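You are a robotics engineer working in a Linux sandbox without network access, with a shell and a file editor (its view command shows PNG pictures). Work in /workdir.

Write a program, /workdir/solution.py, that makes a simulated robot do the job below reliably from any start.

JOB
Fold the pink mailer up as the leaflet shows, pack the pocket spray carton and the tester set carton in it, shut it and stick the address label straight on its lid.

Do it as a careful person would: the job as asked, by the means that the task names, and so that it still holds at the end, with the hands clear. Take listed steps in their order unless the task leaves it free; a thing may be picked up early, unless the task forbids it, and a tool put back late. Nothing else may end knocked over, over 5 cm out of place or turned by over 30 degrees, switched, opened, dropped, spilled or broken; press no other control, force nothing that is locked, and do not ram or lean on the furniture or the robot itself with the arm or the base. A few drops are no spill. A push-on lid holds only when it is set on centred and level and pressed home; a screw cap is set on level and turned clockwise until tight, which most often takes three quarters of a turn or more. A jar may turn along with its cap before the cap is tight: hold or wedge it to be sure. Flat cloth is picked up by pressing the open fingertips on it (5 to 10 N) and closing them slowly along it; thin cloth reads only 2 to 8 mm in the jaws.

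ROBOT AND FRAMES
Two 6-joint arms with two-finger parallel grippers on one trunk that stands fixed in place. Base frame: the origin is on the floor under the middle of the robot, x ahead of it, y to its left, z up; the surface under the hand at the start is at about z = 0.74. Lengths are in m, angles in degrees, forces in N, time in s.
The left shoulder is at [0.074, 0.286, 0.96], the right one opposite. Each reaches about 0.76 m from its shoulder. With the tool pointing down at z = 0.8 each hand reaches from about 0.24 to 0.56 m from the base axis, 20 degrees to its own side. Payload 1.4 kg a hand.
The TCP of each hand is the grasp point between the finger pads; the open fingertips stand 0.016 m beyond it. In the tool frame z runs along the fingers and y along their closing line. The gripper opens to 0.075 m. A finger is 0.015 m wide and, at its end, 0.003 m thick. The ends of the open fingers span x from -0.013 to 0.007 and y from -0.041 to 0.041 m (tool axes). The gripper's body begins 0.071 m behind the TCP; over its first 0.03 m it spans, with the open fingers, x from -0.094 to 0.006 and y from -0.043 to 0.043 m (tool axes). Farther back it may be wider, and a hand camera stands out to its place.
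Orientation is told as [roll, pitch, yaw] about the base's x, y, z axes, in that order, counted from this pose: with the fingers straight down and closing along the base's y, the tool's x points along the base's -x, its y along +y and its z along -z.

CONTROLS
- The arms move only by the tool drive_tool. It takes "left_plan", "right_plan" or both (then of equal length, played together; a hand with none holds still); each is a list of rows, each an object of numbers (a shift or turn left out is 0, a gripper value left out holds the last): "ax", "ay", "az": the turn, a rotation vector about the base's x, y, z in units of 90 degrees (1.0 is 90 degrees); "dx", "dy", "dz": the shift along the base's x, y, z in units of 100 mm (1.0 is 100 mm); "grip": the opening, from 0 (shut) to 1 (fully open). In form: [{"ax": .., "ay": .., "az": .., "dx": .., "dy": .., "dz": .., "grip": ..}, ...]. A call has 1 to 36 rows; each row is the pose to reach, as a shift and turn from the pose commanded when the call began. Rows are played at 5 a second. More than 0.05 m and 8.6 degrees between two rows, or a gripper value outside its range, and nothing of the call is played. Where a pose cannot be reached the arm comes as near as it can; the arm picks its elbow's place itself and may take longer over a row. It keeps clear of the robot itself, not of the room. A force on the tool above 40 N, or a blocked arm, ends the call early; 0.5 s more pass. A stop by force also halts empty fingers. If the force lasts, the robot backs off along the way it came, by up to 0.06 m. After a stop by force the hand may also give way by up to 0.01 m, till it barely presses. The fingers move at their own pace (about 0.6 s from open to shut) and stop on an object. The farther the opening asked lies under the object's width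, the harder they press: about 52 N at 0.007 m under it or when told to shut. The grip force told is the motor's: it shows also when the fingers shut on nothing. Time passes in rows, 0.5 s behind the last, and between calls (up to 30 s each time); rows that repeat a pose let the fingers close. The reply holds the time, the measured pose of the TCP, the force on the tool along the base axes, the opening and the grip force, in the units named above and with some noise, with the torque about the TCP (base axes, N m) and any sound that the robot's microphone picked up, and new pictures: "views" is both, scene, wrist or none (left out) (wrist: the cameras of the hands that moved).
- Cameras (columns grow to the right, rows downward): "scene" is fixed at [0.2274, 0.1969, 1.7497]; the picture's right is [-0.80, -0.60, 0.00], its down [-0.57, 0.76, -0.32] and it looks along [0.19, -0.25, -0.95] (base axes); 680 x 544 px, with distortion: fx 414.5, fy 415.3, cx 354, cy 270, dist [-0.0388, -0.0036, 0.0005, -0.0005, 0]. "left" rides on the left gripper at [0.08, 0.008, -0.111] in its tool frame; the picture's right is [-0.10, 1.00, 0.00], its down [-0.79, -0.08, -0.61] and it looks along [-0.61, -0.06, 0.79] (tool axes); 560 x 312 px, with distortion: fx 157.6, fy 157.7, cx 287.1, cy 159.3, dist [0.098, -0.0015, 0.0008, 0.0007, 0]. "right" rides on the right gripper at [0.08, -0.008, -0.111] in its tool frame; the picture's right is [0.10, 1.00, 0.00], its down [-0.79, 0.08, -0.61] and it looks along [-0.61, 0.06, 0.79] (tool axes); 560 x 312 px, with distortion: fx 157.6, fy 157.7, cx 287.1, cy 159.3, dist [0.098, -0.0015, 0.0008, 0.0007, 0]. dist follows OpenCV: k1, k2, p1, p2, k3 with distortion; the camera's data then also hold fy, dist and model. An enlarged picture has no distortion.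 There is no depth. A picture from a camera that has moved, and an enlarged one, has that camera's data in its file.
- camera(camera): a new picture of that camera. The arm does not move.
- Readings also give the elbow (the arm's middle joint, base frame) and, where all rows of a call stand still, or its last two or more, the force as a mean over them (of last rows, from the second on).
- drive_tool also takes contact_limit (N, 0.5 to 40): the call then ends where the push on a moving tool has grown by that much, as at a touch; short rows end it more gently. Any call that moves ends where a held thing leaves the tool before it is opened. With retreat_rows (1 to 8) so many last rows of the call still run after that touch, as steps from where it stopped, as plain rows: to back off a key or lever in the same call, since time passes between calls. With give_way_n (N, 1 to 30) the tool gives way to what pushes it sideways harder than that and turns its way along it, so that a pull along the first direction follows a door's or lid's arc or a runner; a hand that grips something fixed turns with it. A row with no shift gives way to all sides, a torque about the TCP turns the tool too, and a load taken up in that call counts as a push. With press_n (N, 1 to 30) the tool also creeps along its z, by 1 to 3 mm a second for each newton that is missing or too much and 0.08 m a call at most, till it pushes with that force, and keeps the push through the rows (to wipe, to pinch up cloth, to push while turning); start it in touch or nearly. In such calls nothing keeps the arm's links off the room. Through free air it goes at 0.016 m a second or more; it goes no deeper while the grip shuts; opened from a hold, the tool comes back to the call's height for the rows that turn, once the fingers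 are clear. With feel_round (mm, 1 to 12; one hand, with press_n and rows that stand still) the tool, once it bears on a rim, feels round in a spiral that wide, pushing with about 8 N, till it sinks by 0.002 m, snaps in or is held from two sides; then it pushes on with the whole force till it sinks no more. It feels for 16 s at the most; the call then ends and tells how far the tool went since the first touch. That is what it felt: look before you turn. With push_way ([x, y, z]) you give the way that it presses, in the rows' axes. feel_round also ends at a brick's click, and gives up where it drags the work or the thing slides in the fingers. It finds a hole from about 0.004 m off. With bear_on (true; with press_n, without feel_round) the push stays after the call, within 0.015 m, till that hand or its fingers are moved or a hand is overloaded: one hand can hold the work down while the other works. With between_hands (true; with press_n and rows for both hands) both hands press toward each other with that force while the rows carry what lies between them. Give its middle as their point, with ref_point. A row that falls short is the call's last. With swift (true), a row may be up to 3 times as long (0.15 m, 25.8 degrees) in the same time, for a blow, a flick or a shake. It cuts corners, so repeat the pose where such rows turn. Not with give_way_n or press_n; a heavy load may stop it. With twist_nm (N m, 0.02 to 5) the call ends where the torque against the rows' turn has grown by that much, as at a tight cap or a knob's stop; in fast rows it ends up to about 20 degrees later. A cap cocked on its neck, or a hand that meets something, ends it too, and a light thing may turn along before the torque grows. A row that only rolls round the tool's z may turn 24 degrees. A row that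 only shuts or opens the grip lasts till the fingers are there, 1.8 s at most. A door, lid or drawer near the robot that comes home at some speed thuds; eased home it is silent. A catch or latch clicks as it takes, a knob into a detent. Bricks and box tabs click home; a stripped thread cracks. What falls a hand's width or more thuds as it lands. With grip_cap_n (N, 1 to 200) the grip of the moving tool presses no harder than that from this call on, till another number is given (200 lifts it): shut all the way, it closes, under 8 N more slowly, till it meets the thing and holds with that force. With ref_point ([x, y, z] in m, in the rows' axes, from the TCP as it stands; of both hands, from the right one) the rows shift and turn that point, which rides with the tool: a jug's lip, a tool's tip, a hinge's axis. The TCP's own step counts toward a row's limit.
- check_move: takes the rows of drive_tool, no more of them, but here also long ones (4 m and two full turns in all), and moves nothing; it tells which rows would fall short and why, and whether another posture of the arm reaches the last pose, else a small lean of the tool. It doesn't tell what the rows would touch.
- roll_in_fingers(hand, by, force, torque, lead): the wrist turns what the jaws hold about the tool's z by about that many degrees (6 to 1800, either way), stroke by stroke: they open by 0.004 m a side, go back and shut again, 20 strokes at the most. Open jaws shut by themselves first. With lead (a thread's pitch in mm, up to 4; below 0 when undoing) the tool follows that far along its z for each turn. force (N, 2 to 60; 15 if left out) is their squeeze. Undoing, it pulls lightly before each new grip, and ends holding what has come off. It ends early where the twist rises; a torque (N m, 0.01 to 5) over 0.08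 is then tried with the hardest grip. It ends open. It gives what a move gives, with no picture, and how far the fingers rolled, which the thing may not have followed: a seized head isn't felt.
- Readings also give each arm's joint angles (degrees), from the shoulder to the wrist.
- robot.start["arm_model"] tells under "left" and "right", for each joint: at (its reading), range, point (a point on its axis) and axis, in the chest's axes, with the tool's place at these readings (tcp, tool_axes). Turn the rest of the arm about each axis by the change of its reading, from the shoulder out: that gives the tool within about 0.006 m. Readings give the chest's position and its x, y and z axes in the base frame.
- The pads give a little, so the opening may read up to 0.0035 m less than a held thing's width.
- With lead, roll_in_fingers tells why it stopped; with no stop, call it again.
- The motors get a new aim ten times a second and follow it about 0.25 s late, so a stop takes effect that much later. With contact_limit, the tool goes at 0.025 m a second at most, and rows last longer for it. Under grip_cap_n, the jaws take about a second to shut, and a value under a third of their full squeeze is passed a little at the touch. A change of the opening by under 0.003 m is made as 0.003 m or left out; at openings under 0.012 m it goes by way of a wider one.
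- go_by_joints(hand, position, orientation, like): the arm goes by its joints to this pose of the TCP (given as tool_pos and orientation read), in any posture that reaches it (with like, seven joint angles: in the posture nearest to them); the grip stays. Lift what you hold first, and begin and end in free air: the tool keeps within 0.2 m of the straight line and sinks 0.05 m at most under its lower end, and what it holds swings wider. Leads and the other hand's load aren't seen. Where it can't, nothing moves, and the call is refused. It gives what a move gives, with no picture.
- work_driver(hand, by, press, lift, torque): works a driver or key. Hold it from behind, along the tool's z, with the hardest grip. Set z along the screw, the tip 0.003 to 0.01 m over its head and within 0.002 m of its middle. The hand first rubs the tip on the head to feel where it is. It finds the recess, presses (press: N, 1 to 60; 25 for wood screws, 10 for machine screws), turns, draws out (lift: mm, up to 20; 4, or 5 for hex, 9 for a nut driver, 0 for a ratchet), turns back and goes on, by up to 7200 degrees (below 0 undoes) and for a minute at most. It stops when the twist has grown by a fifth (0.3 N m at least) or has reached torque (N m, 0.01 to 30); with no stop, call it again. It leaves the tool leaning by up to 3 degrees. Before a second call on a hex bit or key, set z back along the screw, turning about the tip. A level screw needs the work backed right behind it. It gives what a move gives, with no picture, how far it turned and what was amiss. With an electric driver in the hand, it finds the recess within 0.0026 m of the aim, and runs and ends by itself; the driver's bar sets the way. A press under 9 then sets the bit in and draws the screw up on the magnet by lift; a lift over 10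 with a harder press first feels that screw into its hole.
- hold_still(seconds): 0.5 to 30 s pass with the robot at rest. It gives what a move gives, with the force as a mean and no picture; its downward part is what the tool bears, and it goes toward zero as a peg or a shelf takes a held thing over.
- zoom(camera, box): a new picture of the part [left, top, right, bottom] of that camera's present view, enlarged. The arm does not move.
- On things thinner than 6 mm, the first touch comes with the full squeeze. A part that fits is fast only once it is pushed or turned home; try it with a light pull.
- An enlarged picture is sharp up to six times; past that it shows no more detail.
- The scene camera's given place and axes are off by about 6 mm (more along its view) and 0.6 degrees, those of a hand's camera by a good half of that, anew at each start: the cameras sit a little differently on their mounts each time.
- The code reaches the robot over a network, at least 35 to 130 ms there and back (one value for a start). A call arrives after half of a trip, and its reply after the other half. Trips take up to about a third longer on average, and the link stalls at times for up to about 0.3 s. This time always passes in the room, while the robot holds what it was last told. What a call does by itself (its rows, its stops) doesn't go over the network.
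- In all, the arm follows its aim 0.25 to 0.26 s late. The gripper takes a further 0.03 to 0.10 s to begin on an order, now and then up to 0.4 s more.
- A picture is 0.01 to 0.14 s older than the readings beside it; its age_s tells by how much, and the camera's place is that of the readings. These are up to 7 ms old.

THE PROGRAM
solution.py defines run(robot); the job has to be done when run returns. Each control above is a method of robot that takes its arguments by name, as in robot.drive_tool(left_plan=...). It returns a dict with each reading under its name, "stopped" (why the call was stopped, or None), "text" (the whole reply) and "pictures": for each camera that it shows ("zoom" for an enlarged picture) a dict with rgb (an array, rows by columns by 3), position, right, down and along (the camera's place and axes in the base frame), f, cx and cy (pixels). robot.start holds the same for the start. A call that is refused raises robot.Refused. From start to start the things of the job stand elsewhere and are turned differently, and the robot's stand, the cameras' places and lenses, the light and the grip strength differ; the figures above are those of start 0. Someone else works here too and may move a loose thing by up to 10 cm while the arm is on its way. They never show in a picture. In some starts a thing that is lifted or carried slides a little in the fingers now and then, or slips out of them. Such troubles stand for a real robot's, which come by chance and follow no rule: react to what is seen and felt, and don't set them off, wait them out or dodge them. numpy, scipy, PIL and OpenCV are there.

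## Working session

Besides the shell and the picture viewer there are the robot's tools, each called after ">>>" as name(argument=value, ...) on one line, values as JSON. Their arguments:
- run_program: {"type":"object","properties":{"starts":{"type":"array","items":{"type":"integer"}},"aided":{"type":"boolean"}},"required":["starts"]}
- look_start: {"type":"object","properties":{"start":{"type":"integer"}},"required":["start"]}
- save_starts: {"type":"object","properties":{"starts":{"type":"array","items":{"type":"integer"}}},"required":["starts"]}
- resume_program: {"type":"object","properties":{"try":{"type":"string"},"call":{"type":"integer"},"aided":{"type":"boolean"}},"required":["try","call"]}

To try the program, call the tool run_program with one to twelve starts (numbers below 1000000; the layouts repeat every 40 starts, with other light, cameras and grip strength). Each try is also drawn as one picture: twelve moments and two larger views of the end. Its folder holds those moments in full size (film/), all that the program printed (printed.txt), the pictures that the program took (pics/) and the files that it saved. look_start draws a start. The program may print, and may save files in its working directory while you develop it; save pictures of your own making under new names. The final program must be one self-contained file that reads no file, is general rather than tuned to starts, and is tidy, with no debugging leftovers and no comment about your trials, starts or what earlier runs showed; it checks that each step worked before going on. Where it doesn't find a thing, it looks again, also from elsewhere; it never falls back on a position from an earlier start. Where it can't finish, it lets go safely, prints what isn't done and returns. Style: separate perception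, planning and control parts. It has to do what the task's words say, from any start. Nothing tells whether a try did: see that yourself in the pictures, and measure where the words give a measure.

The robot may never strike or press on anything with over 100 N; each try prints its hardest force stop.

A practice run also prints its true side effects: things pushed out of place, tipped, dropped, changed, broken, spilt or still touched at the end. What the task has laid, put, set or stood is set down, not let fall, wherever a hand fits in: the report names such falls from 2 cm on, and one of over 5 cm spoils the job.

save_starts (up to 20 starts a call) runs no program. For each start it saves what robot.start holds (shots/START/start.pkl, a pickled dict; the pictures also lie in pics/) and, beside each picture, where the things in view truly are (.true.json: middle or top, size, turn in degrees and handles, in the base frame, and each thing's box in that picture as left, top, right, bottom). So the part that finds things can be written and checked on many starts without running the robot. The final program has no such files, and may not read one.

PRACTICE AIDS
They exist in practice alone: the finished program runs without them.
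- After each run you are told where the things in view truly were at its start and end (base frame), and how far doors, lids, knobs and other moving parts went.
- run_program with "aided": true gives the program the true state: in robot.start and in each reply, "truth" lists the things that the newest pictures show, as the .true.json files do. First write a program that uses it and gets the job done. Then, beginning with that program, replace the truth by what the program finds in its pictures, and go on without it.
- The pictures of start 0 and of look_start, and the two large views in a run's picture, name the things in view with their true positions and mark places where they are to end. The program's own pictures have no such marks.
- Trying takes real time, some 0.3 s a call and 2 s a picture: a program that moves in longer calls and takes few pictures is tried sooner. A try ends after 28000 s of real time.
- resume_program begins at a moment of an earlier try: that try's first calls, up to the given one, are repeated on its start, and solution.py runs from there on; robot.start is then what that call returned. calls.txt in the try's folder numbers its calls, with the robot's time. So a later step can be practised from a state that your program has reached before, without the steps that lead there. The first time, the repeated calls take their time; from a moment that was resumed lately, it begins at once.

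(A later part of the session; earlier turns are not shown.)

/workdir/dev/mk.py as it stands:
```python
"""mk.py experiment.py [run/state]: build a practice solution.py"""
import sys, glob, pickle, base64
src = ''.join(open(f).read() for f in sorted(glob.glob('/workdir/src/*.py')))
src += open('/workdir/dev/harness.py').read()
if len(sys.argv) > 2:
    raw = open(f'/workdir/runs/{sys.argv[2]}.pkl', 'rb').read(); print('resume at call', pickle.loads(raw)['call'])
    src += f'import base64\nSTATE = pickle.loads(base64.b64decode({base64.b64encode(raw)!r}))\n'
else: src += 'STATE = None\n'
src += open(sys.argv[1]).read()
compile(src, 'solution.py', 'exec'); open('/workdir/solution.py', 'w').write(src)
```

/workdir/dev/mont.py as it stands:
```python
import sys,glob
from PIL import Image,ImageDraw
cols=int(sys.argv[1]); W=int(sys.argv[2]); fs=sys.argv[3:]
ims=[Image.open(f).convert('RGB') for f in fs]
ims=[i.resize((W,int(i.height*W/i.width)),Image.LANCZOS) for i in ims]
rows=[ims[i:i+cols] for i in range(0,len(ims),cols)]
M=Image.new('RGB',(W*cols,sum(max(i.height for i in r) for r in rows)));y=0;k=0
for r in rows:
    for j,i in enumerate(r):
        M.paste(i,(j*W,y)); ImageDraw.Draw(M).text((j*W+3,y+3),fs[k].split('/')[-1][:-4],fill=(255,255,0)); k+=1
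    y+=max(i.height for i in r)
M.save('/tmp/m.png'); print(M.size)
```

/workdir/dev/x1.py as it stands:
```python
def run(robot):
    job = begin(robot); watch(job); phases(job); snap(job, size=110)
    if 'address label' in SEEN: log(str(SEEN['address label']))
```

View /workdir/runs/209_start31/film.png

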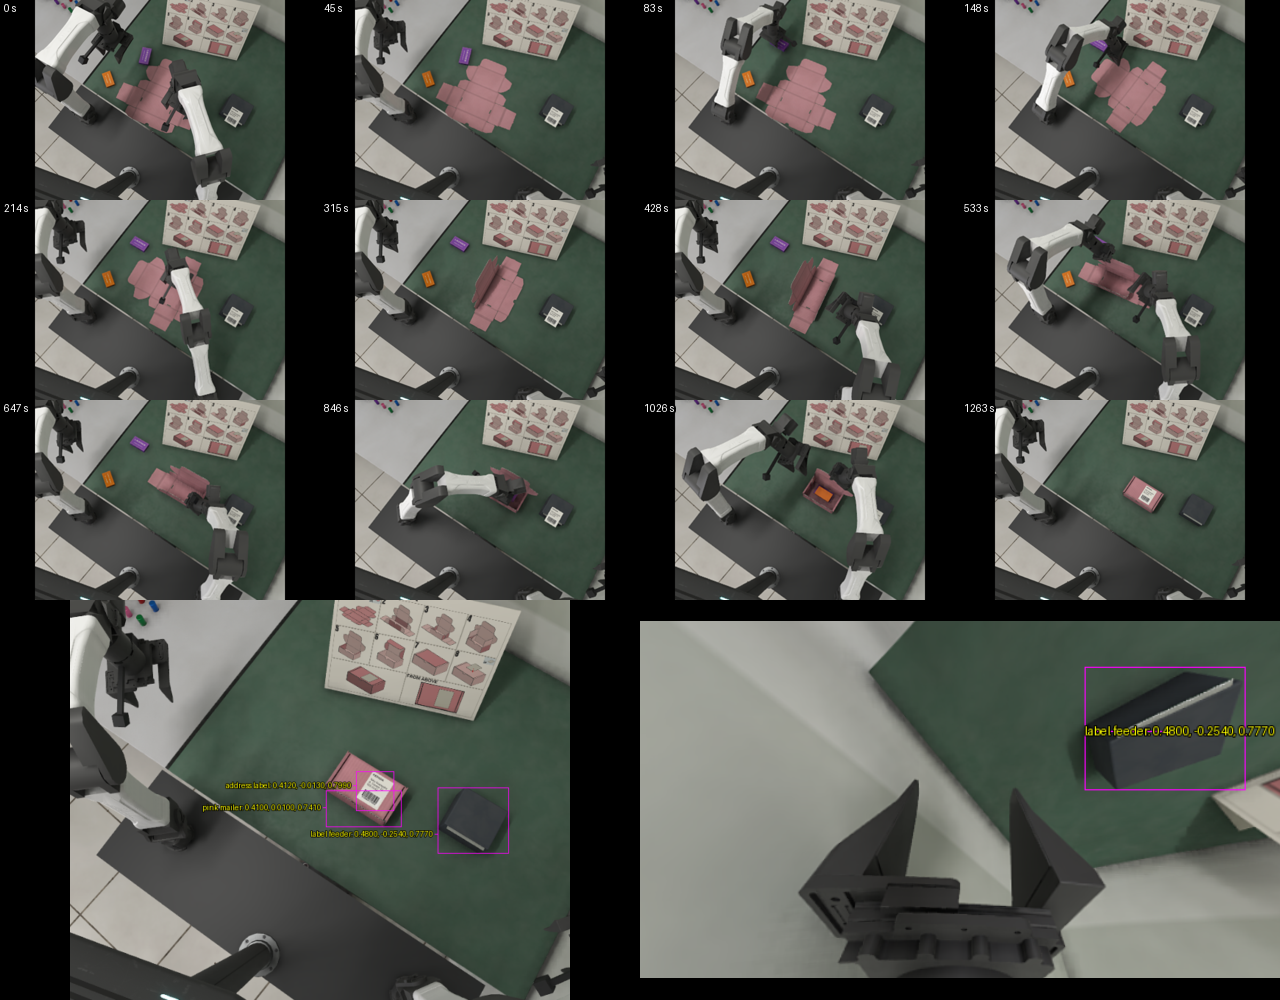

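```bash
cd /workdir/runs/209_start31/pics; L=$(ls | grep png | awk -F_ '$1>=400 && $1<=500' | tr '\n' ' '); echo $L; python /workdir/dev/mont.py 5 280 $L; sed -n '/def grasp/,/def fold_wing/p' /workdir/src/j_steps.py | head -5; grep -n "    def " /workdir/src/j_steps.py | tr '\n' ' ' | sed 's/    def //g; s/(self[^:]*://g'
```

```text
402_left.png 405_left.png 413_left.png 419_left.png 422_left.png 425_left.png 428_left.png 437_left.png 446_left.png 449_left.png 452_scene.png 455_left.png 460_left.png 467_left.png 470_left.png 473_left.png 481_left.png 484_left.png 487_left.png 493_left.png 500_right.png
(1400, 848)
21:__init__ 25:strayed 29:steepening_to_press 36:hold 38:    way(): 54:slide 61:require_card 64:route 80:pull 98:drag 111:lay_out_blank 122:bring 132:carton_room 136:draw_nearer 148:get_within_reach 155:has_carton 158:pick_up 160:    plan(): 163:    way(): 177:carrying 196:set_down 200:put_aside 218:__init__ 222:raise_back_wall 241:get_under_front_wall 256:raise_front_wall 271:fold_ear 279:fold_ears 289:scoop_side_flap 302:seat_tab 313:roll_side_wall 334:lock_side_wall 342:pack 356:fold_wing 365:fold_tuck 375:anchor_aside 379:reopen_lid 388:ready_lid 396:shut_lid 417:take_label 423:lay_label 432:press_label 437:get_ready 443:fold_walls 447:fold_sides 457:pack_cartons 461:shut 469:label 
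```

View /tmp/m.png

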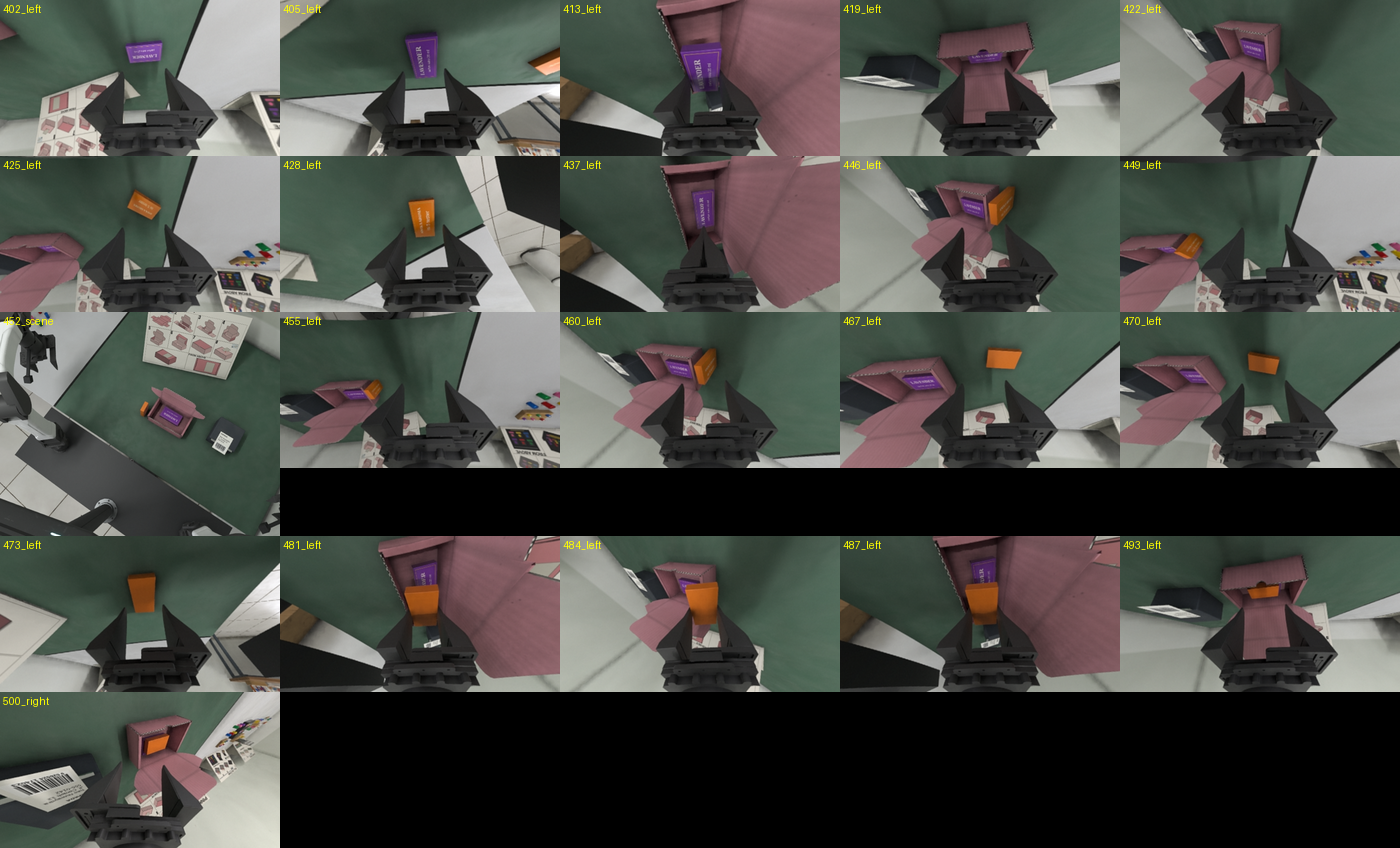

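```bash
cd /workdir; python dev/mk.py dev/x1.py; wc -l solution.py
```

```text
2947 solution.py
```

>>> run_program(starts=[204,209,226,228,231,232,234,210,212,215,220,223], aided=true)

```text
start 204: the program ran to its end; ended at 1157 s after 602 calls; force stops 1, the hardest at 40 N; side effects: none; picture: runs/210_start204/film.png
truly, at the start (base frame, m): pink mailer middle [0.289, 0.006, 0.741], turned -83.0 degrees; pocket spray carton middle [0.242, 0.289, 0.749], turned -132.0 degrees; pink mailer inside top [0.293, 0.006, 0.742], turned -83.0 degrees; tester set carton middle [0.52, 0.275, 0.748], turned 1.0 degrees; address label middle [0.23, -0.312, 0.815], turned -67.0 degrees; pink mailer left inner wall middle [0.266, 0.184, 0.741], turned to 0.0 degrees (shut 90.0, open 0.0); pink mailer left wall top middle [0.27, 0.153, 0.741], turned to -0.0 degrees (shut 90.0, open 0.0); pink mailer right outer wall middle [0.303, -0.11, 0.741], turned to -0.0 degrees (shut 90.0, open 0.0); pink mailer right wall top middle [0.307, -0.142, 0.741], turned to -0.0 degrees (shut 90.0, open 0.0); pink mailer left back ear middle [0.354, 0.121, 0.741], turned to 0.0 degrees (shut 90.0, open 0.0); pink mailer left outer wall middle [0.274, 0.121, 0.741], turned to -0.0 degrees (shut 90.0, open 0.0); pink mailer right inner wall middle [0.311, -0.173, 0.741], turned to -0.0 degrees (shut 90.0, open 0.0); pink mailer right back ear middle [0.38, -0.09, 0.741], turned to 0.0 degrees (shut 90.0, open 0.0); pink mailer right front ear middle [0.224, -0.11, 0.741], turned to -0.0 degrees (shut 90.0, open 0.0); pink mailer left lid wing middle [0.436, 0.124, 0.741], turned to 0.0 degrees (shut 90.0, open 0.0); label feeder middle [0.27, -0.295,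 0.777], turned -67.0 degrees
truly, at the end (base frame, m): address label middle [0.364, -0.031, 0.799], turned -87.0 degrees; label feeder middle [0.27, -0.295, 0.777], turned -67.0 degrees; pink mailer right wall top middle [0.373, -0.1, 0.799], turned to 95.3 degrees (shut 90.0, open 0.0); pink mailer right front ear middle [0.344, -0.105, 0.769], turned to 89.4 degrees (shut 90.0, open 0.0); pink mailer right outer wall middle [0.373, -0.103, 0.771], turned to 89.6 degrees (shut 90.0, open 0.0); pink mailer right inner wall middle [0.372, -0.097, 0.771], turned to 83.9 degrees (shut 90.0, open 0.0); pink mailer right lid wing middle [0.372, -0.091, 0.776], turned to 95.3 degrees (shut 90.0, open 0.0)
truly, parts that move: pink mailer left inner wall turns from 90 (shut) to 0 (open) degrees: 0 at the start, 0 to 110.1 on the way, 96 at the end; pink mailer left wall top turns from 90 (shut) to 0 (open) degrees: -0 at the start, -0 to 99.3 on the way, 83.3 at the end; pink mailer right outer wall turns from 90 (shut) to 0 (open) degrees: -0 at the start, -0.3 to 90.2 on the way, 89.6 at the end; pink mailer right wall top turns from 90 (shut) to 0 (open) degrees: -0 at the start, -0.1 to 95.6 on the way, 95.3 at the end; pink mailer left back ear turns from 90 (shut) to 0 (open) degrees: 0 at the start, -10.2 to 146.9 on the way, 89.5 at the end; pink mailer left outer wall turns from 90 (shut) to 0 (open) degrees: -0 at the start, -0 to 90.4 on the way, 89.6 at the end; pink mailer right inner wall turns from 90 (shut) to 0 (open) degrees: -0 at the start, -0 to 108.9 on the way, 83.9 at the end; pink mailer right back ear turns from 90 (shut) to 0 (open) degrees: 0 at the start, -10.2 to 145.4 on the way, 89.5 at the end
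FAIL take_label: a hand was stopped on its way r<1,-7,0 w-90/102> la<-1,-10,0> MOVED la<-1,-10,0> !(right hand short: row 4 (row 4: BOdy; s) 
FAIL press_label: the label does not lie straight on the lid la<2,-3,1> on(15,3,-6) la<3,-2,1> on(15,3,-6) 
END t=1156 i+84 i-96 t+95 t-83 sp(-2,10,180)z11 te(-6,6,1)z29 la(15,3,-7)z59

start 209: the program ran to its end; ended at 1177 s after 608 calls; force stops 0; side effects: none; picture: runs/210_start209/film.png
truly, at the start (base frame, m): pink mailer middle [0.474, -0.018, 0.741], turned 76.0 degrees; pocket spray carton middle [0.376, 0.257, 0.749], turned 57.0 degrees; pink mailer inside top [0.47, -0.017, 0.742], turned 76.0 degrees; tester set carton middle [0.226, 0.242, 0.748], turned 61.0 degrees; address label middle [0.275, -0.26, 0.815], turned -78.0 degrees; pink mailer right lid wing middle [0.343, 0.117, 0.741], turned to 0.0 degrees (shut 90.0, open 0.0); pink mailer left lid wing middle [0.294, -0.074, 0.741], turned to 0.0 degrees (shut 90.0, open 0.0); label feeder middle [0.317, -0.251, 0.777], turned -78.0 degrees; pink mailer left back ear middle [0.371, -0.102, 0.741], turned to 0.0 degrees (shut 90.0, open 0.0); pink mailer right back ear middle [0.424, 0.104, 0.741], turned to 0.0 degrees (shut 90.0, open 0.0); pink mailer left outer wall middle [0.445, -0.131, 0.741], turned to -0.0 degrees (shut 90.0, open 0.0); pink mailer left wall top middle [0.437, -0.162, 0.741], turned to -0.0 degrees (shut 90.0, open 0.0); pink mailer lid middle [0.319, 0.021, 0.741], turned to -0.0 degrees (shut 90.0, open 0.0); pink mailer left inner wall middle [0.429, -0.193, 0.741], turned to -0.0 degrees (shut 90.0, open 0.0); pink mailer back wall middle [0.395, 0.002, 0.741], turned to -0.0 degrees (shut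 90.0, open 0.0); pink mailer tuck flap middle [0.246, 0.04, 0.741], turned to -0.0 degrees (shut 90.0, open 0.0)
truly, at the end (base frame, m): pink mailer middle [0.419, 0.061, 0.741], turned -91.0 degrees; pink mailer inside top [0.423, 0.061, 0.742], turned -91.0 degrees; address label middle [0.422, 0.041, 0.799], turned -91.0 degrees; label feeder middle [0.318, -0.251, 0.777], turned -78.0 degrees; pink mailer left wall top middle [0.42, 0.145, 0.8], turned to 84.7 degrees (shut 90.0, open 0.0); pink mailer left front ear middle [0.391, 0.145, 0.769], turned to 89.4 degrees (shut 90.0, open 0.0); pink mailer left outer wall middle [0.42, 0.148, 0.771], turned to 89.5 degrees (shut 90.0, open 0.0); pink mailer left inner wall middle [0.42, 0.142, 0.772], turned to 94.5 degrees (shut 90.0, open 0.0); pink mailer left lid wing middle [0.421, 0.135, 0.776], turned to 99.0 degrees (shut 90.0, open 0.0)
truly, parts that move: pink mailer right lid wing turns from 90 (shut) to 0 (open) degrees: 0 at the start, 0 to 171.8 on the way, 101.9 at the end; pink mailer left lid wing turns from 90 (shut) to 0 (open) degrees: 0 at the start, 0 to 166.9 on the way, 99 at the end; pink mailer left back ear turns from 90 (shut) to 0 (open) degrees: 0 at the start, -5.2 to 141.8 on the way, 89.4 at the end; pink mailer right back ear turns from 90 (shut) to 0 (open) degrees: 0 at the start, -5.2 to 147.5 on the way, 89.5 at the end; pink mailer left outer wall turns from 90 (shut) to 0 (open) degrees: -0 at the start, -0 to 90.1 on the way, 89.5 at the end; pink mailer left wall top turns from 90 (shut) to 0 (open) degrees: -0 at the start, -0 to 85.2 on the way, 84.7 at the end; pink mailer lid turns from 90 (shut) to 0 (open) degrees: -0 at the start, -13 to 91.5 on the way, 91.5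 at the end; pink mailer left inner wall turns from 90 (shut) to 0 (open) degrees: -0 at the start, -0 to 108 on the way, 94.5 at the end
FAIL pack tester: the tester carton slipped from the fingers l<-4,-3,-0> te<-3,3,-1> te<-2,7,0> MOVED te<-2,7,0> !!STOP@417(stopped in row 3 (left hand): the held thing left the tool; the comman) 
END t=1177 i+84 i-94 t+95 t-85 sp(-1,17,-0)z11 te(-1,6,1)z29 la(20,3,-0)z59

start 226: the program ran to its end; ended at 1129 s after 573 calls; force stops 0; side effects: none; picture: runs/210_start226/film.png
truly, at the start (base frame, m): pink mailer middle [0.416, -0.021, 0.741], turned -159.0 degrees; pocket spray carton middle [0.302, 0.334, 0.749], turned -2.0 degrees; pink mailer inside top [0.417, -0.025, 0.742], turned -159.0 degrees; tester set carton middle [0.371, 0.182, 0.748], turned 162.0 degrees; address label middle [0.243, -0.269, 0.815], turned -84.0 degrees; pink mailer right outer wall middle [0.307, -0.062, 0.741], turned to -0.0 degrees (shut 90.0, open 0.0); pink mailer right back ear middle [0.344, -0.133, 0.741], turned to 0.0 degrees (shut 90.0, open 0.0); pink mailer right wall top middle [0.277, -0.074, 0.741], turned to -0.0 degrees (shut 90.0, open 0.0); pink mailer right inner wall middle [0.247, -0.085, 0.741], turned to -0.0 degrees (shut 90.0, open 0.0); pink mailer right front ear middle [0.288, 0.015, 0.741], turned to -0.0 degrees (shut 90.0, open 0.0); pink mailer front wall middle [0.388, 0.054, 0.741], turned to 0.0 degrees (shut 90.0, open 0.0); label feeder middle [0.286, -0.264, 0.777], turned -84.0 degrees; pink mailer back wall middle [0.444, -0.097, 0.741], turned to -0.0 degrees (shut 90.0, open 0.0); pink mailer right lid wing middle [0.38, -0.206, 0.741], turned to 0.0 degrees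 (shut 90.0, open 0.0); pink mailer lid middle [0.472, -0.171, 0.741], turned to -0.0 degrees (shut 90.0, open 0.0); pink mailer left front ear middle [0.488, 0.09, 0.741], turned to -0.0 degrees (shut 90.0, open 0.0)
truly, at the end (base frame, m): pink mailer middle [0.413, 0.001, 0.741], turned -93.0 degrees; address label middle [0.413, -0.019, 0.799], turned -93.0 degrees; label feeder middle [0.285, -0.265, 0.777], turned -84.0 degrees
truly, parts that move: pink mailer right outer wall turns from 90 (shut) to 0 (open) degrees: -0 at the start, -0 to 90.4 on the way, 89.6 at the end; pink mailer right back ear turns from 90 (shut) to 0 (open) degrees: 0 at the start, -5 to 149.6 on the way, 89.5 at the end; pink mailer right wall top turns from 90 (shut) to 0 (open) degrees: -0 at the start, -0 to 95.6 on the way, 95.4 at the end; pink mailer right inner wall turns from 90 (shut) to 0 (open) degrees: -0 at the start, -0 to 108.4 on the way, 83.9 at the end; pink mailer right front ear turns from 90 (shut) to 0 (open) degrees: -0 at the start, -17.4 to 143.4 on the way, 89.4 at the end; pink mailer front wall turns from 90 (shut) to 0 (open) degrees: 0 at the start, 0 to 144 on the way, 89.4 at the end; pink mailer back wall turns from 90 (shut) to 0 (open) degrees: -0 at the start, -0.1 to 138.5 on the way, 91 at the end; pink mailer right lid wing turns from 90 (shut) to 0 (open) degrees: 0 at the start, -1.1 to 170.2 on the way, 100.8 at the end
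END t=1128 i+84 t+95 t-86 sp(2,9,-0)z11 te(1,2,-179)z29 la(20,1,-0)z59

start 228: the program ran to its end; ended at 525 s after 272 calls; force stops 0; side effects: none; picture: runs/210_start228/film.png
truly, at the start (base frame, m): pink mailer middle [0.465, -0.128, 0.741], turned -104.0 degrees; pocket spray carton middle [0.349, 0.185, 0.749], turned 156.0 degrees; pink mailer inside top [0.469, -0.129, 0.742], turned -104.0 degrees; tester set carton middle [0.565, 0.138, 0.748], turned 167.0 degrees; address label middle [0.372, -0.464, 0.815], turned -72.0 degrees; pink mailer right front ear middle [0.362, -0.212, 0.741], turned to -0.0 degrees (shut 90.0, open 0.0); pink mailer right wall top middle [0.428, -0.272, 0.741], turned to -0.0 degrees (shut 90.0, open 0.0); pink mailer right inner wall middle [0.42, -0.303, 0.741], turned to -0.0 degrees (shut 90.0, open 0.0); pink mailer right outer wall middle [0.436, -0.241, 0.741], turned to -0.0 degrees (shut 90.0, open 0.0); pink mailer front wall middle [0.387, -0.108, 0.741], turned to 0.0 degrees (shut 90.0, open 0.0); pink mailer left front ear middle [0.415, -0.006, 0.741], turned to -0.0 degrees (shut 90.0, open 0.0); label feeder middle [0.413, -0.451, 0.777], turned -72.0 degrees; pink mailer right back ear middle [0.515, -0.251, 0.741], turned to 0.0 degrees (shut 90.0, open 0.0); pink mailer left outer wall middle [0.494, -0.015, 0.741], turned to -0.0 degrees (shut 90.0, open 0.0); pink mailer left wall top middle [0.502, 0.016, 0.741], turned to -0.0 degrees (shut 90.0, open 0.0); pink mailer left inner wall middle [0.51, 0.046, 0.741], turned to -0.0 degrees (shut 90.0, open 0.0)
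truly, at the end (base frame, m): pink mailer middle [0.424, -0.084, 0.789], turned -1.0 degrees; pocket spray carton middle [0.349, 0.185, 0.749], turned 156.0 degrees; pink mailer inside top [0.424, -0.081, 0.786], turned -1.0 degrees; tester set carton middle [0.565, 0.138, 0.748], turned 167.0 degrees; address label middle [0.372, -0.464, 0.815], turned -72.0 degrees; label feeder middle [0.413, -0.451, 0.777], turned -72.0 degrees; pink mailer left front ear middle [0.319, -0.076, 0.853], turned to -13.6 degrees (shut 90.0, open 0.0); pink mailer left outer wall middle [0.308, -0.082, 0.79], turned to 0.4 degrees (shut 90.0, open 0.0); pink mailer left wall top middle [0.276, -0.081, 0.79], turned to -0.0 degrees (shut 90.0, open 0.0); pink mailer left inner wall middle [0.245, -0.08, 0.79], turned to -0.0 degrees (shut 90.0, open 0.0); pink mailer front wall middle [0.425, -0.075, 0.848], turned to 88.3 degrees (shut 90.0, open 0.0)
truly, parts that move: pink mailer right front ear turns from 90 (shut) to 0 (open) degrees: -0 at the start, -27.8 to 0.1 on the way, -13.6 at the end; pink mailer right wall top turns from 90 (shut) to 0 (open) degrees: -0 at the start, -0 to 0.5 on the way, 0.4 at the end; pink mailer right inner wall turns from 90 (shut) to 0 (open) degrees: -0 at the start, -0 to -0 on the way, -0 at the end; pink mailer right outer wall turns from 90 (shut) to 0 (open) degrees: -0 at the start, -0.1 to 1 on the way, 0.5 at the end; pink mailer front wall turns from 90 (shut) to 0 (open) degrees: 0 at the start, 0 to 148.4 on the way, 88.3 at the end; pink mailer left front ear turns from 90 (shut) to 0 (open) degrees: -0 at the start, -27.8 to 1.1 on the way, -13.6 at the end; pink mailer right back ear turns from 90 (shut) to 0 (open) degrees: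 0 at the start, -5.5 to 0.3 on the way, 0.2 at the end; pink mailer left outer wall turns from 90 (shut) to 0 (open) degrees: -0 at the start, -0 to 0.4 on the way, 0.4 at the end
FAIL raise_front_wall: the mailer is not where it was l<3,-2,-0> r<-3,2,0> B=72 F=88 fe+=-14 fe-=-14
FAIL raise_front_wall: the mailer is not where it was CLEAR@210(the mailer is not where it was) LOST CLEAR@227(the mailer is not where it was) L=4
FAIL raise_front_wall: the mailer is not where it was CLEAR@237(the mailer is not where it was) LOST CLEAR@254(the mailer is not where it was) 
GAVE UP in step 5: the mailer is not where it was
END t=524 B72 be+0 be--0 fe+-14 fe--14 i+-0 i--0 L4 o+0 o-0 t+0 t--0 T1 sp(-80,268,157)z9 te(137,224,168)z8 la(-45,-381,-71)z75

start 231: the program ran to its end; ended at 1176 s after 608 calls; force stops 0; side effects: none; picture: runs/210_start231/film.png
truly, at the start (base frame, m): pink mailer middle [0.291, 0.099, 0.741], turned -81.0 degrees; pocket spray carton middle [0.488, 0.299, 0.749], turned -158.0 degrees; pink mailer inside top [0.295, 0.1, 0.742], turned -81.0 degrees; tester set carton middle [0.271, 0.388, 0.748], turned -125.0 degrees; address label middle [0.437, -0.254, 0.815], turned -89.0 degrees; pink mailer right outer wall middle [0.31, -0.016, 0.741], turned to -0.0 degrees (shut 90.0, open 0.0); pink mailer right wall top middle [0.315, -0.047, 0.741], turned to -0.0 degrees (shut 90.0, open 0.0); pink mailer right front ear middle [0.23, -0.019, 0.741], turned to -0.0 degrees (shut 90.0, open 0.0); pink mailer right inner wall middle [0.32, -0.078, 0.741], turned to -0.0 degrees (shut 90.0, open 0.0); pink mailer left back ear middle [0.351, 0.217, 0.741], turned to 0.0 degrees (shut 90.0, open 0.0); pink mailer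 left inner wall middle [0.261, 0.277, 0.741], turned to -0.0 degrees (shut 90.0, open 0.0); pink mailer left wall top middle [0.267, 0.246, 0.741], turned to -0.0 degrees (shut 90.0, open 0.0); pink mailer left outer wall middle [0.272, 0.214, 0.741], turned to -0.0 degrees (shut 90.0, open 0.0); pink mailer left lid wing middle [0.433, 0.223, 0.741], turned to 0.0 degrees (shut 90.0, open 0.0); pink mailer right back ear middle [0.386, 0.007, 0.741], turned to 0.0 degrees (shut 90.0, open 0.0); pink mailer front wall middle [0.212, 0.086, 0.741], turned to 0.0 degrees (shut 90.0, open 0.0)
truly, at the end (base frame, m): pink mailer middle [0.407, 0.011, 0.741], turned -92.0 degrees; address label middle [0.406, -0.008, 0.799], turned -92.0 degrees; label feeder middle [0.48, -0.254, 0.777], turned -89.0 degrees
truly, parts that move: pink mailer right outer wall turns from 90 (shut) to 0 (open) degrees: -0 at the start, -0.2 to 90.2 on the way, 89.5 at the end; pink mailer right wall top turns from 90 (shut) to 0 (open) degrees: -0 at the start, -0.3 to 90.9 on the way, 88.5 at the end; pink mailer right front ear turns from 90 (shut) to 0 (open) degrees: -0 at the start, -13.1 to 140.2 on the way, 89.4 at the end; pink mailer right inner wall turns from 90 (shut) to 0 (open) degrees: -0 at the start, -0 to 109.1 on the way, 90.8 at the end; pink mailer left back ear turns from 90 (shut) to 0 (open) degrees: 0 at the start, -7.5 to 137.7 on the way, 89.4 at the end; pink mailer left inner wall turns from 90 (shut) to 0 (open) degrees: -0 at the start, -0 to 108.5 on the way, 95.3 at the end; pink mailer left wall top turns from 90 (shut) to 0 (open) degrees: -0 at the start, -0 to 90.1 on the way, 83.9 at the end; pink mailer left outer wall turns from 90 (shut) to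 0 (open) degrees: -0 at the start, -0.5 to 90.4 on the way, 89.6 at the end
FAIL pack tester: the tester carton slipped from the fingers !(head pan, tilt: [14.8, 60.6]) l<-0,-1,1> !(head pan, tilt: [14.8, 60.6]) te<3,-6,0> !(head pan, tilt: [14.8, 60.6]) !!STOP@410(stopped in row 3 (left hand): the held thing left the tool; the comman) !(head pan, tilt: [14.8, 60.6]) 
END t=1176 i-95 t-84 sp(-2,18,-178)z11 te(-1,7,-177)z29 la(19,-0,0)z59

start 232: the program did not end by itself; ended at 755 s after 385 calls; force stops 0; side effects: none; picture: runs/210_start232/film.png
truly, at the start (base frame, m): pink mailer middle [0.49, -0.059, 0.741], turned 169.0 degrees; pocket spray carton middle [0.315, 0.189, 0.749], turned 63.0 degrees; pink mailer inside top [0.489, -0.062, 0.742], turned 169.0 degrees; tester set carton middle [0.555, 0.239, 0.748], turned 180.0 degrees; address label middle [0.31, -0.417, 0.815], turned -111.0 degrees; pink mailer right lid wing middle [0.361, -0.196, 0.741], turned to 0.0 degrees (shut 90.0, open 0.0); pink mailer right back ear middle [0.37, -0.115, 0.741], turned to 0.0 degrees (shut 90.0, open 0.0); pink mailer lid middle [0.458, -0.215, 0.741], turned to -0.0 degrees (shut 90.0, open 0.0); pink mailer tuck flap middle [0.443, -0.289, 0.741], turned to -0.0 degrees (shut 90.0, open 0.0); pink mailer right front ear middle [0.401, 0.04, 0.741], turned to -0.0 degrees (shut 90.0, open 0.0); pink mailer right inner wall middle [0.313, -0.023, 0.741], turned to -0.0 degrees (shut 90.0, open 0.0); pink mailer back wall middle [0.474, -0.138, 0.741], turned to -0.0 degrees (shut 90.0, open 0.0); pink mailer right wall top middle [0.344, -0.029, 0.741], turned to -0.0 degrees (shut 90.0, open 0.0); pink mailer right outer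 wall middle [0.375, -0.035, 0.741], turned to -0.0 degrees (shut 90.0, open 0.0); label feeder middle [0.35, -0.433, 0.777], turned -111.0 degrees; pink mailer left lid wing middle [0.555, -0.235, 0.741], turned to 0.0 degrees (shut 90.0, open 0.0)
truly, at the end (base frame, m): pink mailer middle [0.408, -0.029, 0.741], turned -89.0 degrees; pocket spray carton middle [0.421, -0.023, 0.751], turned -89.0 degrees; pink mailer inside top [0.412, -0.029, 0.742], turned -89.0 degrees; tester set carton middle [0.415, -0.023, 0.769], turned 90.0 degrees; address label middle [0.31, -0.417, 0.815], turned -111.0 degrees; pink mailer front wall middle [0.356, -0.029, 0.77], turned to 89.7 degrees (shut 90.0, open 0.0); pink mailer lid middle [0.455, -0.028, 0.849], turned to 6.1 degrees (shut 90.0, open 0.0); pink mailer tuck flap middle [0.448, -0.028, 0.925], turned to 0.1 degrees (shut 90.0, open 0.0); pink mailer left wall top middle [0.407, 0.056, 0.8], turned to 83.6 degrees (shut 90.0, open 0.0); pink mailer right wall top middle [0.409, -0.113, 0.8], turned to 82.7 degrees (shut 90.0, open 0.0); pink mailer left front ear middle [0.378, 0.055, 0.769], turned to 89.4 degrees (shut 90.0, open 0.0); pink mailer left inner wall middle [0.407, 0.052, 0.772], turned to 95.7 degrees (shut 90.0, open 0.0); pink mailer right front ear middle [0.38, -0.113, 0.769], turned to 89.4 degrees (shut 90.0, open 0.0); pink mailer left outer wall middle [0.407, 0.059, 0.771], turned to 89.5 degrees (shut 90.0, open 0.0); pink mailer left lid wing middle [0.454, 0.071, 0.85], turned to 0.1 degrees (shut 90.0, open 0.0); pink mailer right inner wall middle [0.409, -0.11, 0.772], turned to 96.6 degrees (shut 90.0, open 0.0)
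truly, parts that move: pink mailer right lid wing turns from 90 (shut) to 0 (open) degrees: 0 at the start, 0 to 0.5 on the way, 0 at the end; pink mailer right back ear turns from 90 (shut) to 0 (open) degrees: 0 at the start, -3.8 to 149 on the way, 89.4 at the end; pink mailer lid turns from 90 (shut) to 0 (open) degrees: -0 at the start, -1.3 to 15.4 on the way, 6.1 at the end; pink mailer tuck flap turns from 90 (shut) to 0 (open) degrees: -0 at the start, -1 to 1.3 on the way, 0.1 at the end; pink mailer right front ear turns from 90 (shut) to 0 (open) degrees: -0 at the start, -23.7 to 137.7 on the way, 89.4 at the end; pink mailer right inner wall turns from 90 (shut) to 0 (open) degrees: -0 at the start, -0 to 110.7 on the way, 96.6 at the end; pink mailer back wall turns from 90 (shut) to 0 (open) degrees: -0 at the start, -0.1 to 137.8 on the way, 89.4 at the end; pink mailer right wall top turns from 90 (shut) to 0 (open) degrees: -0 at the start, -0 to 93.7 on the way, 82.7 at the end

start 234: the program ran to its end; ended at 1124 s after 557 calls; force stops 0; side effects: none; picture: runs/210_start234/film.png
truly, at the start (base frame, m): pink mailer middle [0.407, 0.049, 0.741], turned -105.0 degrees; pocket spray carton middle [0.615, 0.271, 0.749], turned -4.0 degrees; pink mailer inside top [0.41, 0.048, 0.742], turned -105.0 degrees; tester set carton middle [0.617, 0.374, 0.748], turned -16.0 degrees; address label middle [0.561, -0.236, 0.815], turned -85.0 degrees; pink mailer right front ear middle [0.303, -0.034, 0.741], turned to -0.0 degrees (shut 90.0, open 0.0); pink mailer right wall top middle [0.368, -0.095, 0.741], turned to -0.0 degrees (shut 90.0, open 0.0); pink mailer right outer wall middle [0.377, -0.064, 0.741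], turned to -0.0 degrees (shut 90.0, open 0.0); pink mailer right inner wall middle [0.36, -0.125, 0.741], turned to -0.0 degrees (shut 90.0, open 0.0); pink mailer front wall middle [0.329, 0.069, 0.741], turned to 0.0 degrees (shut 90.0, open 0.0); pink mailer right back ear middle [0.456, -0.075, 0.741], turned to 0.0 degrees (shut 90.0, open 0.0); pink mailer back wall middle [0.485, 0.028, 0.741], turned to -0.0 degrees (shut 90.0, open 0.0); pink mailer left front ear middle [0.358, 0.172, 0.741], turned to -0.0 degrees (shut 90.0, open 0.0); pink mailer right lid wing middle [0.536, -0.088, 0.741], turned to 0.0 degrees (shut 90.0, open 0.0); pink mailer left outer wall middle [0.436, 0.161, 0.741], turned to -0.0 degrees (shut 90.0, open 0.0); pink mailer lid middle [0.561, 0.008, 0.741], turned to -0.0 degrees (shut 90.0, open 0.0)
truly, at the end (base frame, m): pink mailer middle [0.409, 0.006, 0.741], turned -90.0 degrees; address label middle [0.41, -0.014, 0.799], turned -90.0 degrees; pink mailer left wall top middle [0.409, 0.091, 0.8], turned to 85.5 degrees (shut 90.0, open 0.0)
truly, parts that move: pink mailer right front ear turns from 90 (shut) to 0 (open) degrees: -0 at the start, -21.7 to 144.1 on the way, 89.4 at the end; pink mailer right wall top turns from 90 (shut) to 0 (open) degrees: -0 at the start, -0 to 95.7 on the way, 95.3 at the end; pink mailer right outer wall turns from 90 (shut) to 0 (open) degrees: -0 at the start, -0 to 90.4 on the way, 89.6 at the end; pink mailer right inner wall turns from 90 (shut) to 0 (open) degrees: -0 at the start, -0 to 109 on the way, 83.9 at the end; pink mailer front wall turns from 90 (shut) to 0 (open) degrees: 0 at the start, 0 to 145.5 on the way, 89.4 at the end; pink mailer right back ear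 turns from 90 (shut) to 0 (open) degrees: 0 at the start, -4.7 to 143.7 on the way, 89.5 at the end; pink mailer back wall turns from 90 (shut) to 0 (open) degrees: -0 at the start, -0.2 to 138.4 on the way, 91 at the end; pink mailer left front ear turns from 90 (shut) to 0 (open) degrees: -0 at the start, -21.7 to 138.4 on the way, 89.4 at the end
END t=1123 i+84 t+95 t-86 sp(-2,14,0)z11 te(-3,6,1)z29 la(20,1,0)z59

start 210: the program ran to its end; ended at 1127 s after 568 calls; force stops 0; side effects: none; picture: runs/210_start210/film.png
truly, at the start (base frame, m): pink mailer middle [0.519, 0.053, 0.741], turned 161.0 degrees; pocket spray carton middle [0.397, 0.32, 0.749], turned -111.0 degrees; pink mailer inside top [0.518, 0.049, 0.742], turned 161.0 degrees; tester set carton middle [0.558, 0.33, 0.748], turned -47.0 degrees; address label middle [0.433, -0.325, 0.815], turned -90.0 degrees; pink mailer right inner wall middle [0.349, 0.111, 0.741], turned to -0.0 degrees (shut 90.0, open 0.0); pink mailer right wall top middle [0.378, 0.101, 0.741], turned to -0.0 degrees (shut 90.0, open 0.0); pink mailer right outer wall middle [0.409, 0.091, 0.741], turned to -0.0 degrees (shut 90.0, open 0.0); pink mailer right front ear middle [0.444, 0.162, 0.741], turned to -0.0 degrees (shut 90.0, open 0.0); pink mailer right lid wing middle [0.374, -0.067, 0.741], turned to 0.0 degrees (shut 90.0, open 0.0); pink mailer right back ear middle [0.393, 0.013, 0.741], turned to 0.0 degrees (shut 90.0, open 0.0); pink mailer tuck flap middle [0.443, -0.17, 0.741], turned to -0.0 degrees (shut 90.0, open 0.0); pink mailer lid middle [0.467, -0.098, 0.741], turned to -0.0 degrees (shut 90.0, open 0.0); pink mailer front wall middle [0.545, 0.129,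 0.741], turned to 0.0 degrees (shut 90.0, open 0.0); pink mailer back wall middle [0.493, -0.023, 0.741], turned to -0.0 degrees (shut 90.0, open 0.0); label feeder middle [0.476, -0.325, 0.777], turned -90.0 degrees
truly, at the end (base frame, m): pink mailer middle [0.392, 0.012, 0.741], turned -91.0 degrees; address label middle [0.394, -0.008, 0.799], turned -91.0 degrees; label feeder middle [0.476, -0.325, 0.777], turned -90.0 degrees; pink mailer left wall top middle [0.394, 0.097, 0.8], turned to 84.5 degrees (shut 90.0, open 0.0)
truly, parts that move: pink mailer right inner wall turns from 90 (shut) to 0 (open) degrees: -0 at the start, -0 to 110.8 on the way, 91.1 at the end; pink mailer right wall top turns from 90 (shut) to 0 (open) degrees: -0 at the start, -0.5 to 88.4 on the way, 88.2 at the end; pink mailer right outer wall turns from 90 (shut) to 0 (open) degrees: -0 at the start, -0.1 to 89.9 on the way, 89.5 at the end; pink mailer right front ear turns from 90 (shut) to 0 (open) degrees: -0 at the start, -13 to 135.9 on the way, 89.4 at the end; pink mailer right lid wing turns from 90 (shut) to 0 (open) degrees: 0 at the start, 0 to 163 on the way, 96.6 at the end; pink mailer right back ear turns from 90 (shut) to 0 (open) degrees: 0 at the start, -8.3 to 141 on the way, 89.5 at the end; pink mailer tuck flap turns from 90 (shut) to 0 (open) degrees: -0 at the start, -2 to 114.9 on the way, 88.1 at the end; pink mailer lid turns from 90 (shut) to 0 (open) degrees: -0 at the start, -12.6 to 91.5 on the way, 91.5 at the end
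END t=1126 i-95 t-84 sp(1,21,-178)z11 te(-2,11,2)z29 la(20,2,-0)z59

start 212: the program ran to its end; ended at 1048 s after 519 calls; force stops 0; side effects: none; picture: runs/210_start212/film.png
truly, at the start (base frame, m): pink mailer middle [0.447, 0.026, 0.741], turned -68.0 degrees; pocket spray carton middle [0.4, 0.293, 0.749], turned 7.0 degrees; pink mailer inside top [0.451, 0.027, 0.742], turned -68.0 degrees; tester set carton middle [0.5, 0.311, 0.748], turned -100.0 degrees; address label middle [0.526, -0.339, 0.815], turned -74.0 degrees; pink mailer right front ear middle [0.413, -0.102, 0.741], turned to -0.0 degrees (shut 90.0, open 0.0); pink mailer front wall middle [0.372, -0.004, 0.741], turned to 0.0 degrees (shut 90.0, open 0.0); pink mailer right outer wall middle [0.49, -0.083, 0.741], turned to -0.0 degrees (shut 90.0, open 0.0); pink mailer right wall top middle [0.502, -0.112, 0.741], turned to -0.0 degrees (shut 90.0, open 0.0); pink mailer left front ear middle [0.334, 0.096, 0.741], turned to -0.0 degrees (shut 90.0, open 0.0); pink mailer right inner wall middle [0.513, -0.141, 0.741], turned to -0.0 degrees (shut 90.0, open 0.0); pink mailer left outer wall middle [0.404, 0.134, 0.741], turned to -0.0 degrees (shut 90.0, open 0.0); pink mailer right back ear middle [0.56, -0.044, 0.741], turned to 0.0 degrees (shut 90.0, open 0.0); pink mailer back wall middle [0.522, 0.056, 0.741], turned to -0.0 degrees (shut 90.0, open 0.0); pink mailer left wall top middle [0.392, 0.164, 0.741], turned to -0.0 degrees (shut 90.0, open 0.0); pink mailer left inner wall middle [0.38, 0.193, 0.741], turned to -0.0 degrees (shut 90.0, open 0.0)
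truly, at the end (base frame, m): pink mailer middle [0.405, -0.003, 0.741], turned -93.0 degrees; address label middle [0.409, -0.025, 0.799], turned -93.0 degrees; label feeder middle [0.568, -0.328, 0.777], turned -74.0 degrees
truly, parts that move: pink mailer right front ear turns from 90 (shut) to 0 (open) degrees: -0 at the start, -20.2 to 141.2 on the way, 89.4 at the end; pink mailer front wall turns from 90 (shut) to 0 (open) degrees: 0 at the start, 0 to 144.9 on the way, 89.4 at the end; pink mailer right outer wall turns from 90 (shut) to 0 (open) degrees: -0 at the start, -0 to 90.4 on the way, 89.6 at the end; pink mailer right wall top turns from 90 (shut) to 0 (open) degrees: -0 at the start, -0 to 95.6 on the way, 95.5 at the end; pink mailer left front ear turns from 90 (shut) to 0 (open) degrees: -0 at the start, -20.2 to 138.6 on the way, 89.4 at the end; pink mailer right inner wall turns from 90 (shut) to 0 (open) degrees: -0 at the start, -0 to 108.6 on the way, 83.8 at the end; pink mailer left outer wall turns from 90 (shut) to 0 (open) degrees: -0 at the start, -0.6 to 89.9 on the way, 89.5 at the end; pink mailer right back ear turns from 90 (shut) to 0 (open) degrees: 0 at the start, -4.1 to 146.5 on the way, 89.5 at the end
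END t=1047 i+84 i-94 t+96 t-85 sp(-5,13,1)z11 te(-5,10,-179)z29 la(22,5,-0)z59

start 215: the program ran to its end; ended at 1151 s after 604 calls; force stops 0; side effects: none; picture: runs/210_start215/film.png
truly, at the start (base frame, m): pink mailer middle [0.356, 0.013, 0.741], turned -105.0 degrees; pocket spray carton middle [0.317, 0.301, 0.749], turned 79.0 degrees; pink mailer inside top [0.36, 0.012, 0.742], turned -105.0 degrees; tester set carton middle [0.447, 0.301, 0.748], turned 22.0 degrees; address label middle [0.32, -0.312, 0.815], turned -104.0 degrees; pink mailer right front ear middle [0.253, -0.07, 0.741], turned to -0.0 degrees (shut 90.0, open 0.0); pink mailer right outer wall middle [0.326, -0.1, 0.741], turned to -0.0 degrees (shut 90.0, open 0.0); pink mailer front wall middle [0.279, 0.033, 0.741], turned to 0.0 degrees (shut 90.0, open 0.0); pink mailer right wall top middle [0.318, -0.131, 0.741], turned to -0.0 degrees (shut 90.0, open 0.0); pink mailer right inner wall middle [0.31, -0.161, 0.741], turned to -0.0 degrees (shut 90.0, open 0.0); pink mailer right back ear middle [0.405, -0.11, 0.741], turned to 0.0 degrees (shut 90.0, open 0.0); pink mailer left front ear middle [0.307, 0.136, 0.741], turned to -0.0 degrees (shut 90.0, open 0.0); pink mailer back wall middle [0.434, -0.008, 0.741], turned to -0.0 degrees (shut 90.0, open 0.0); pink mailer left wall top middle [0.394, 0.157, 0.741], turned to -0.0 degrees (shut 90.0, open 0.0); pink mailer left outer wall middle [0.386, 0.126, 0.741], turned to -0.0 degrees (shut 90.0, open 0.0); pink mailer left inner wall middle [0.402, 0.187, 0.741], turned to -0.0 degrees (shut 90.0, open 0.0)
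truly, at the end (base frame, m): pink mailer middle [0.415, 0.0, 0.741], turned -94.0 degrees; address label middle [0.415, -0.02, 0.799], turned -94.0 degrees; label feeder middle [0.362, -0.322, 0.777], turned -104.0 degrees
truly, parts that move: pink mailer right front ear turns from 90 (shut) to 0 (open) degrees: -0 at the start, -20.8 to 145.4 on the way, 89.4 at the end; pink mailer right outer wall turns from 90 (shut) to 0 (open) degrees: -0 at the start, -0.1 to 90.4 on the way, 89.6 at the end; pink mailer front wall turns from 90 (shut) to 0 (open) degrees: 0 at the start, 0 to 145.1 on the way, 89.4 at the end; pink mailer right wall top turns from 90 (shut) to 0 (open) degrees: -0 at the start, -0 to 95.2 on the way, 94.8 at the end; pink mailer right inner wall turns from 90 (shut) to 0 (open) degrees: -0 at the start, -0 to 109.6 on the way, 84.4 at the end; pink mailer right back ear turns from 90 (shut) to 0 (open) degrees: 0 at the start, -3.7 to 146.9 on the way, 89.4 at the end; pink mailer left front ear turns from 90 (shut) to 0 (open) degrees: -0 at the start, -20.8 to 133.3 on the way, 89.4 at the end; pink mailer back wall turns from 90 (shut) to 0 (open) degrees: -0 at the start, -0.1 to 137.7 on the way, 91.1 at the end
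FAIL pack tester: the tester carton slipped from the fingers l<-3,-1,1> te<-5,7,1> !!STOP@416(stopped in row 7 (left hand): the held thing left the tool; the comman) 
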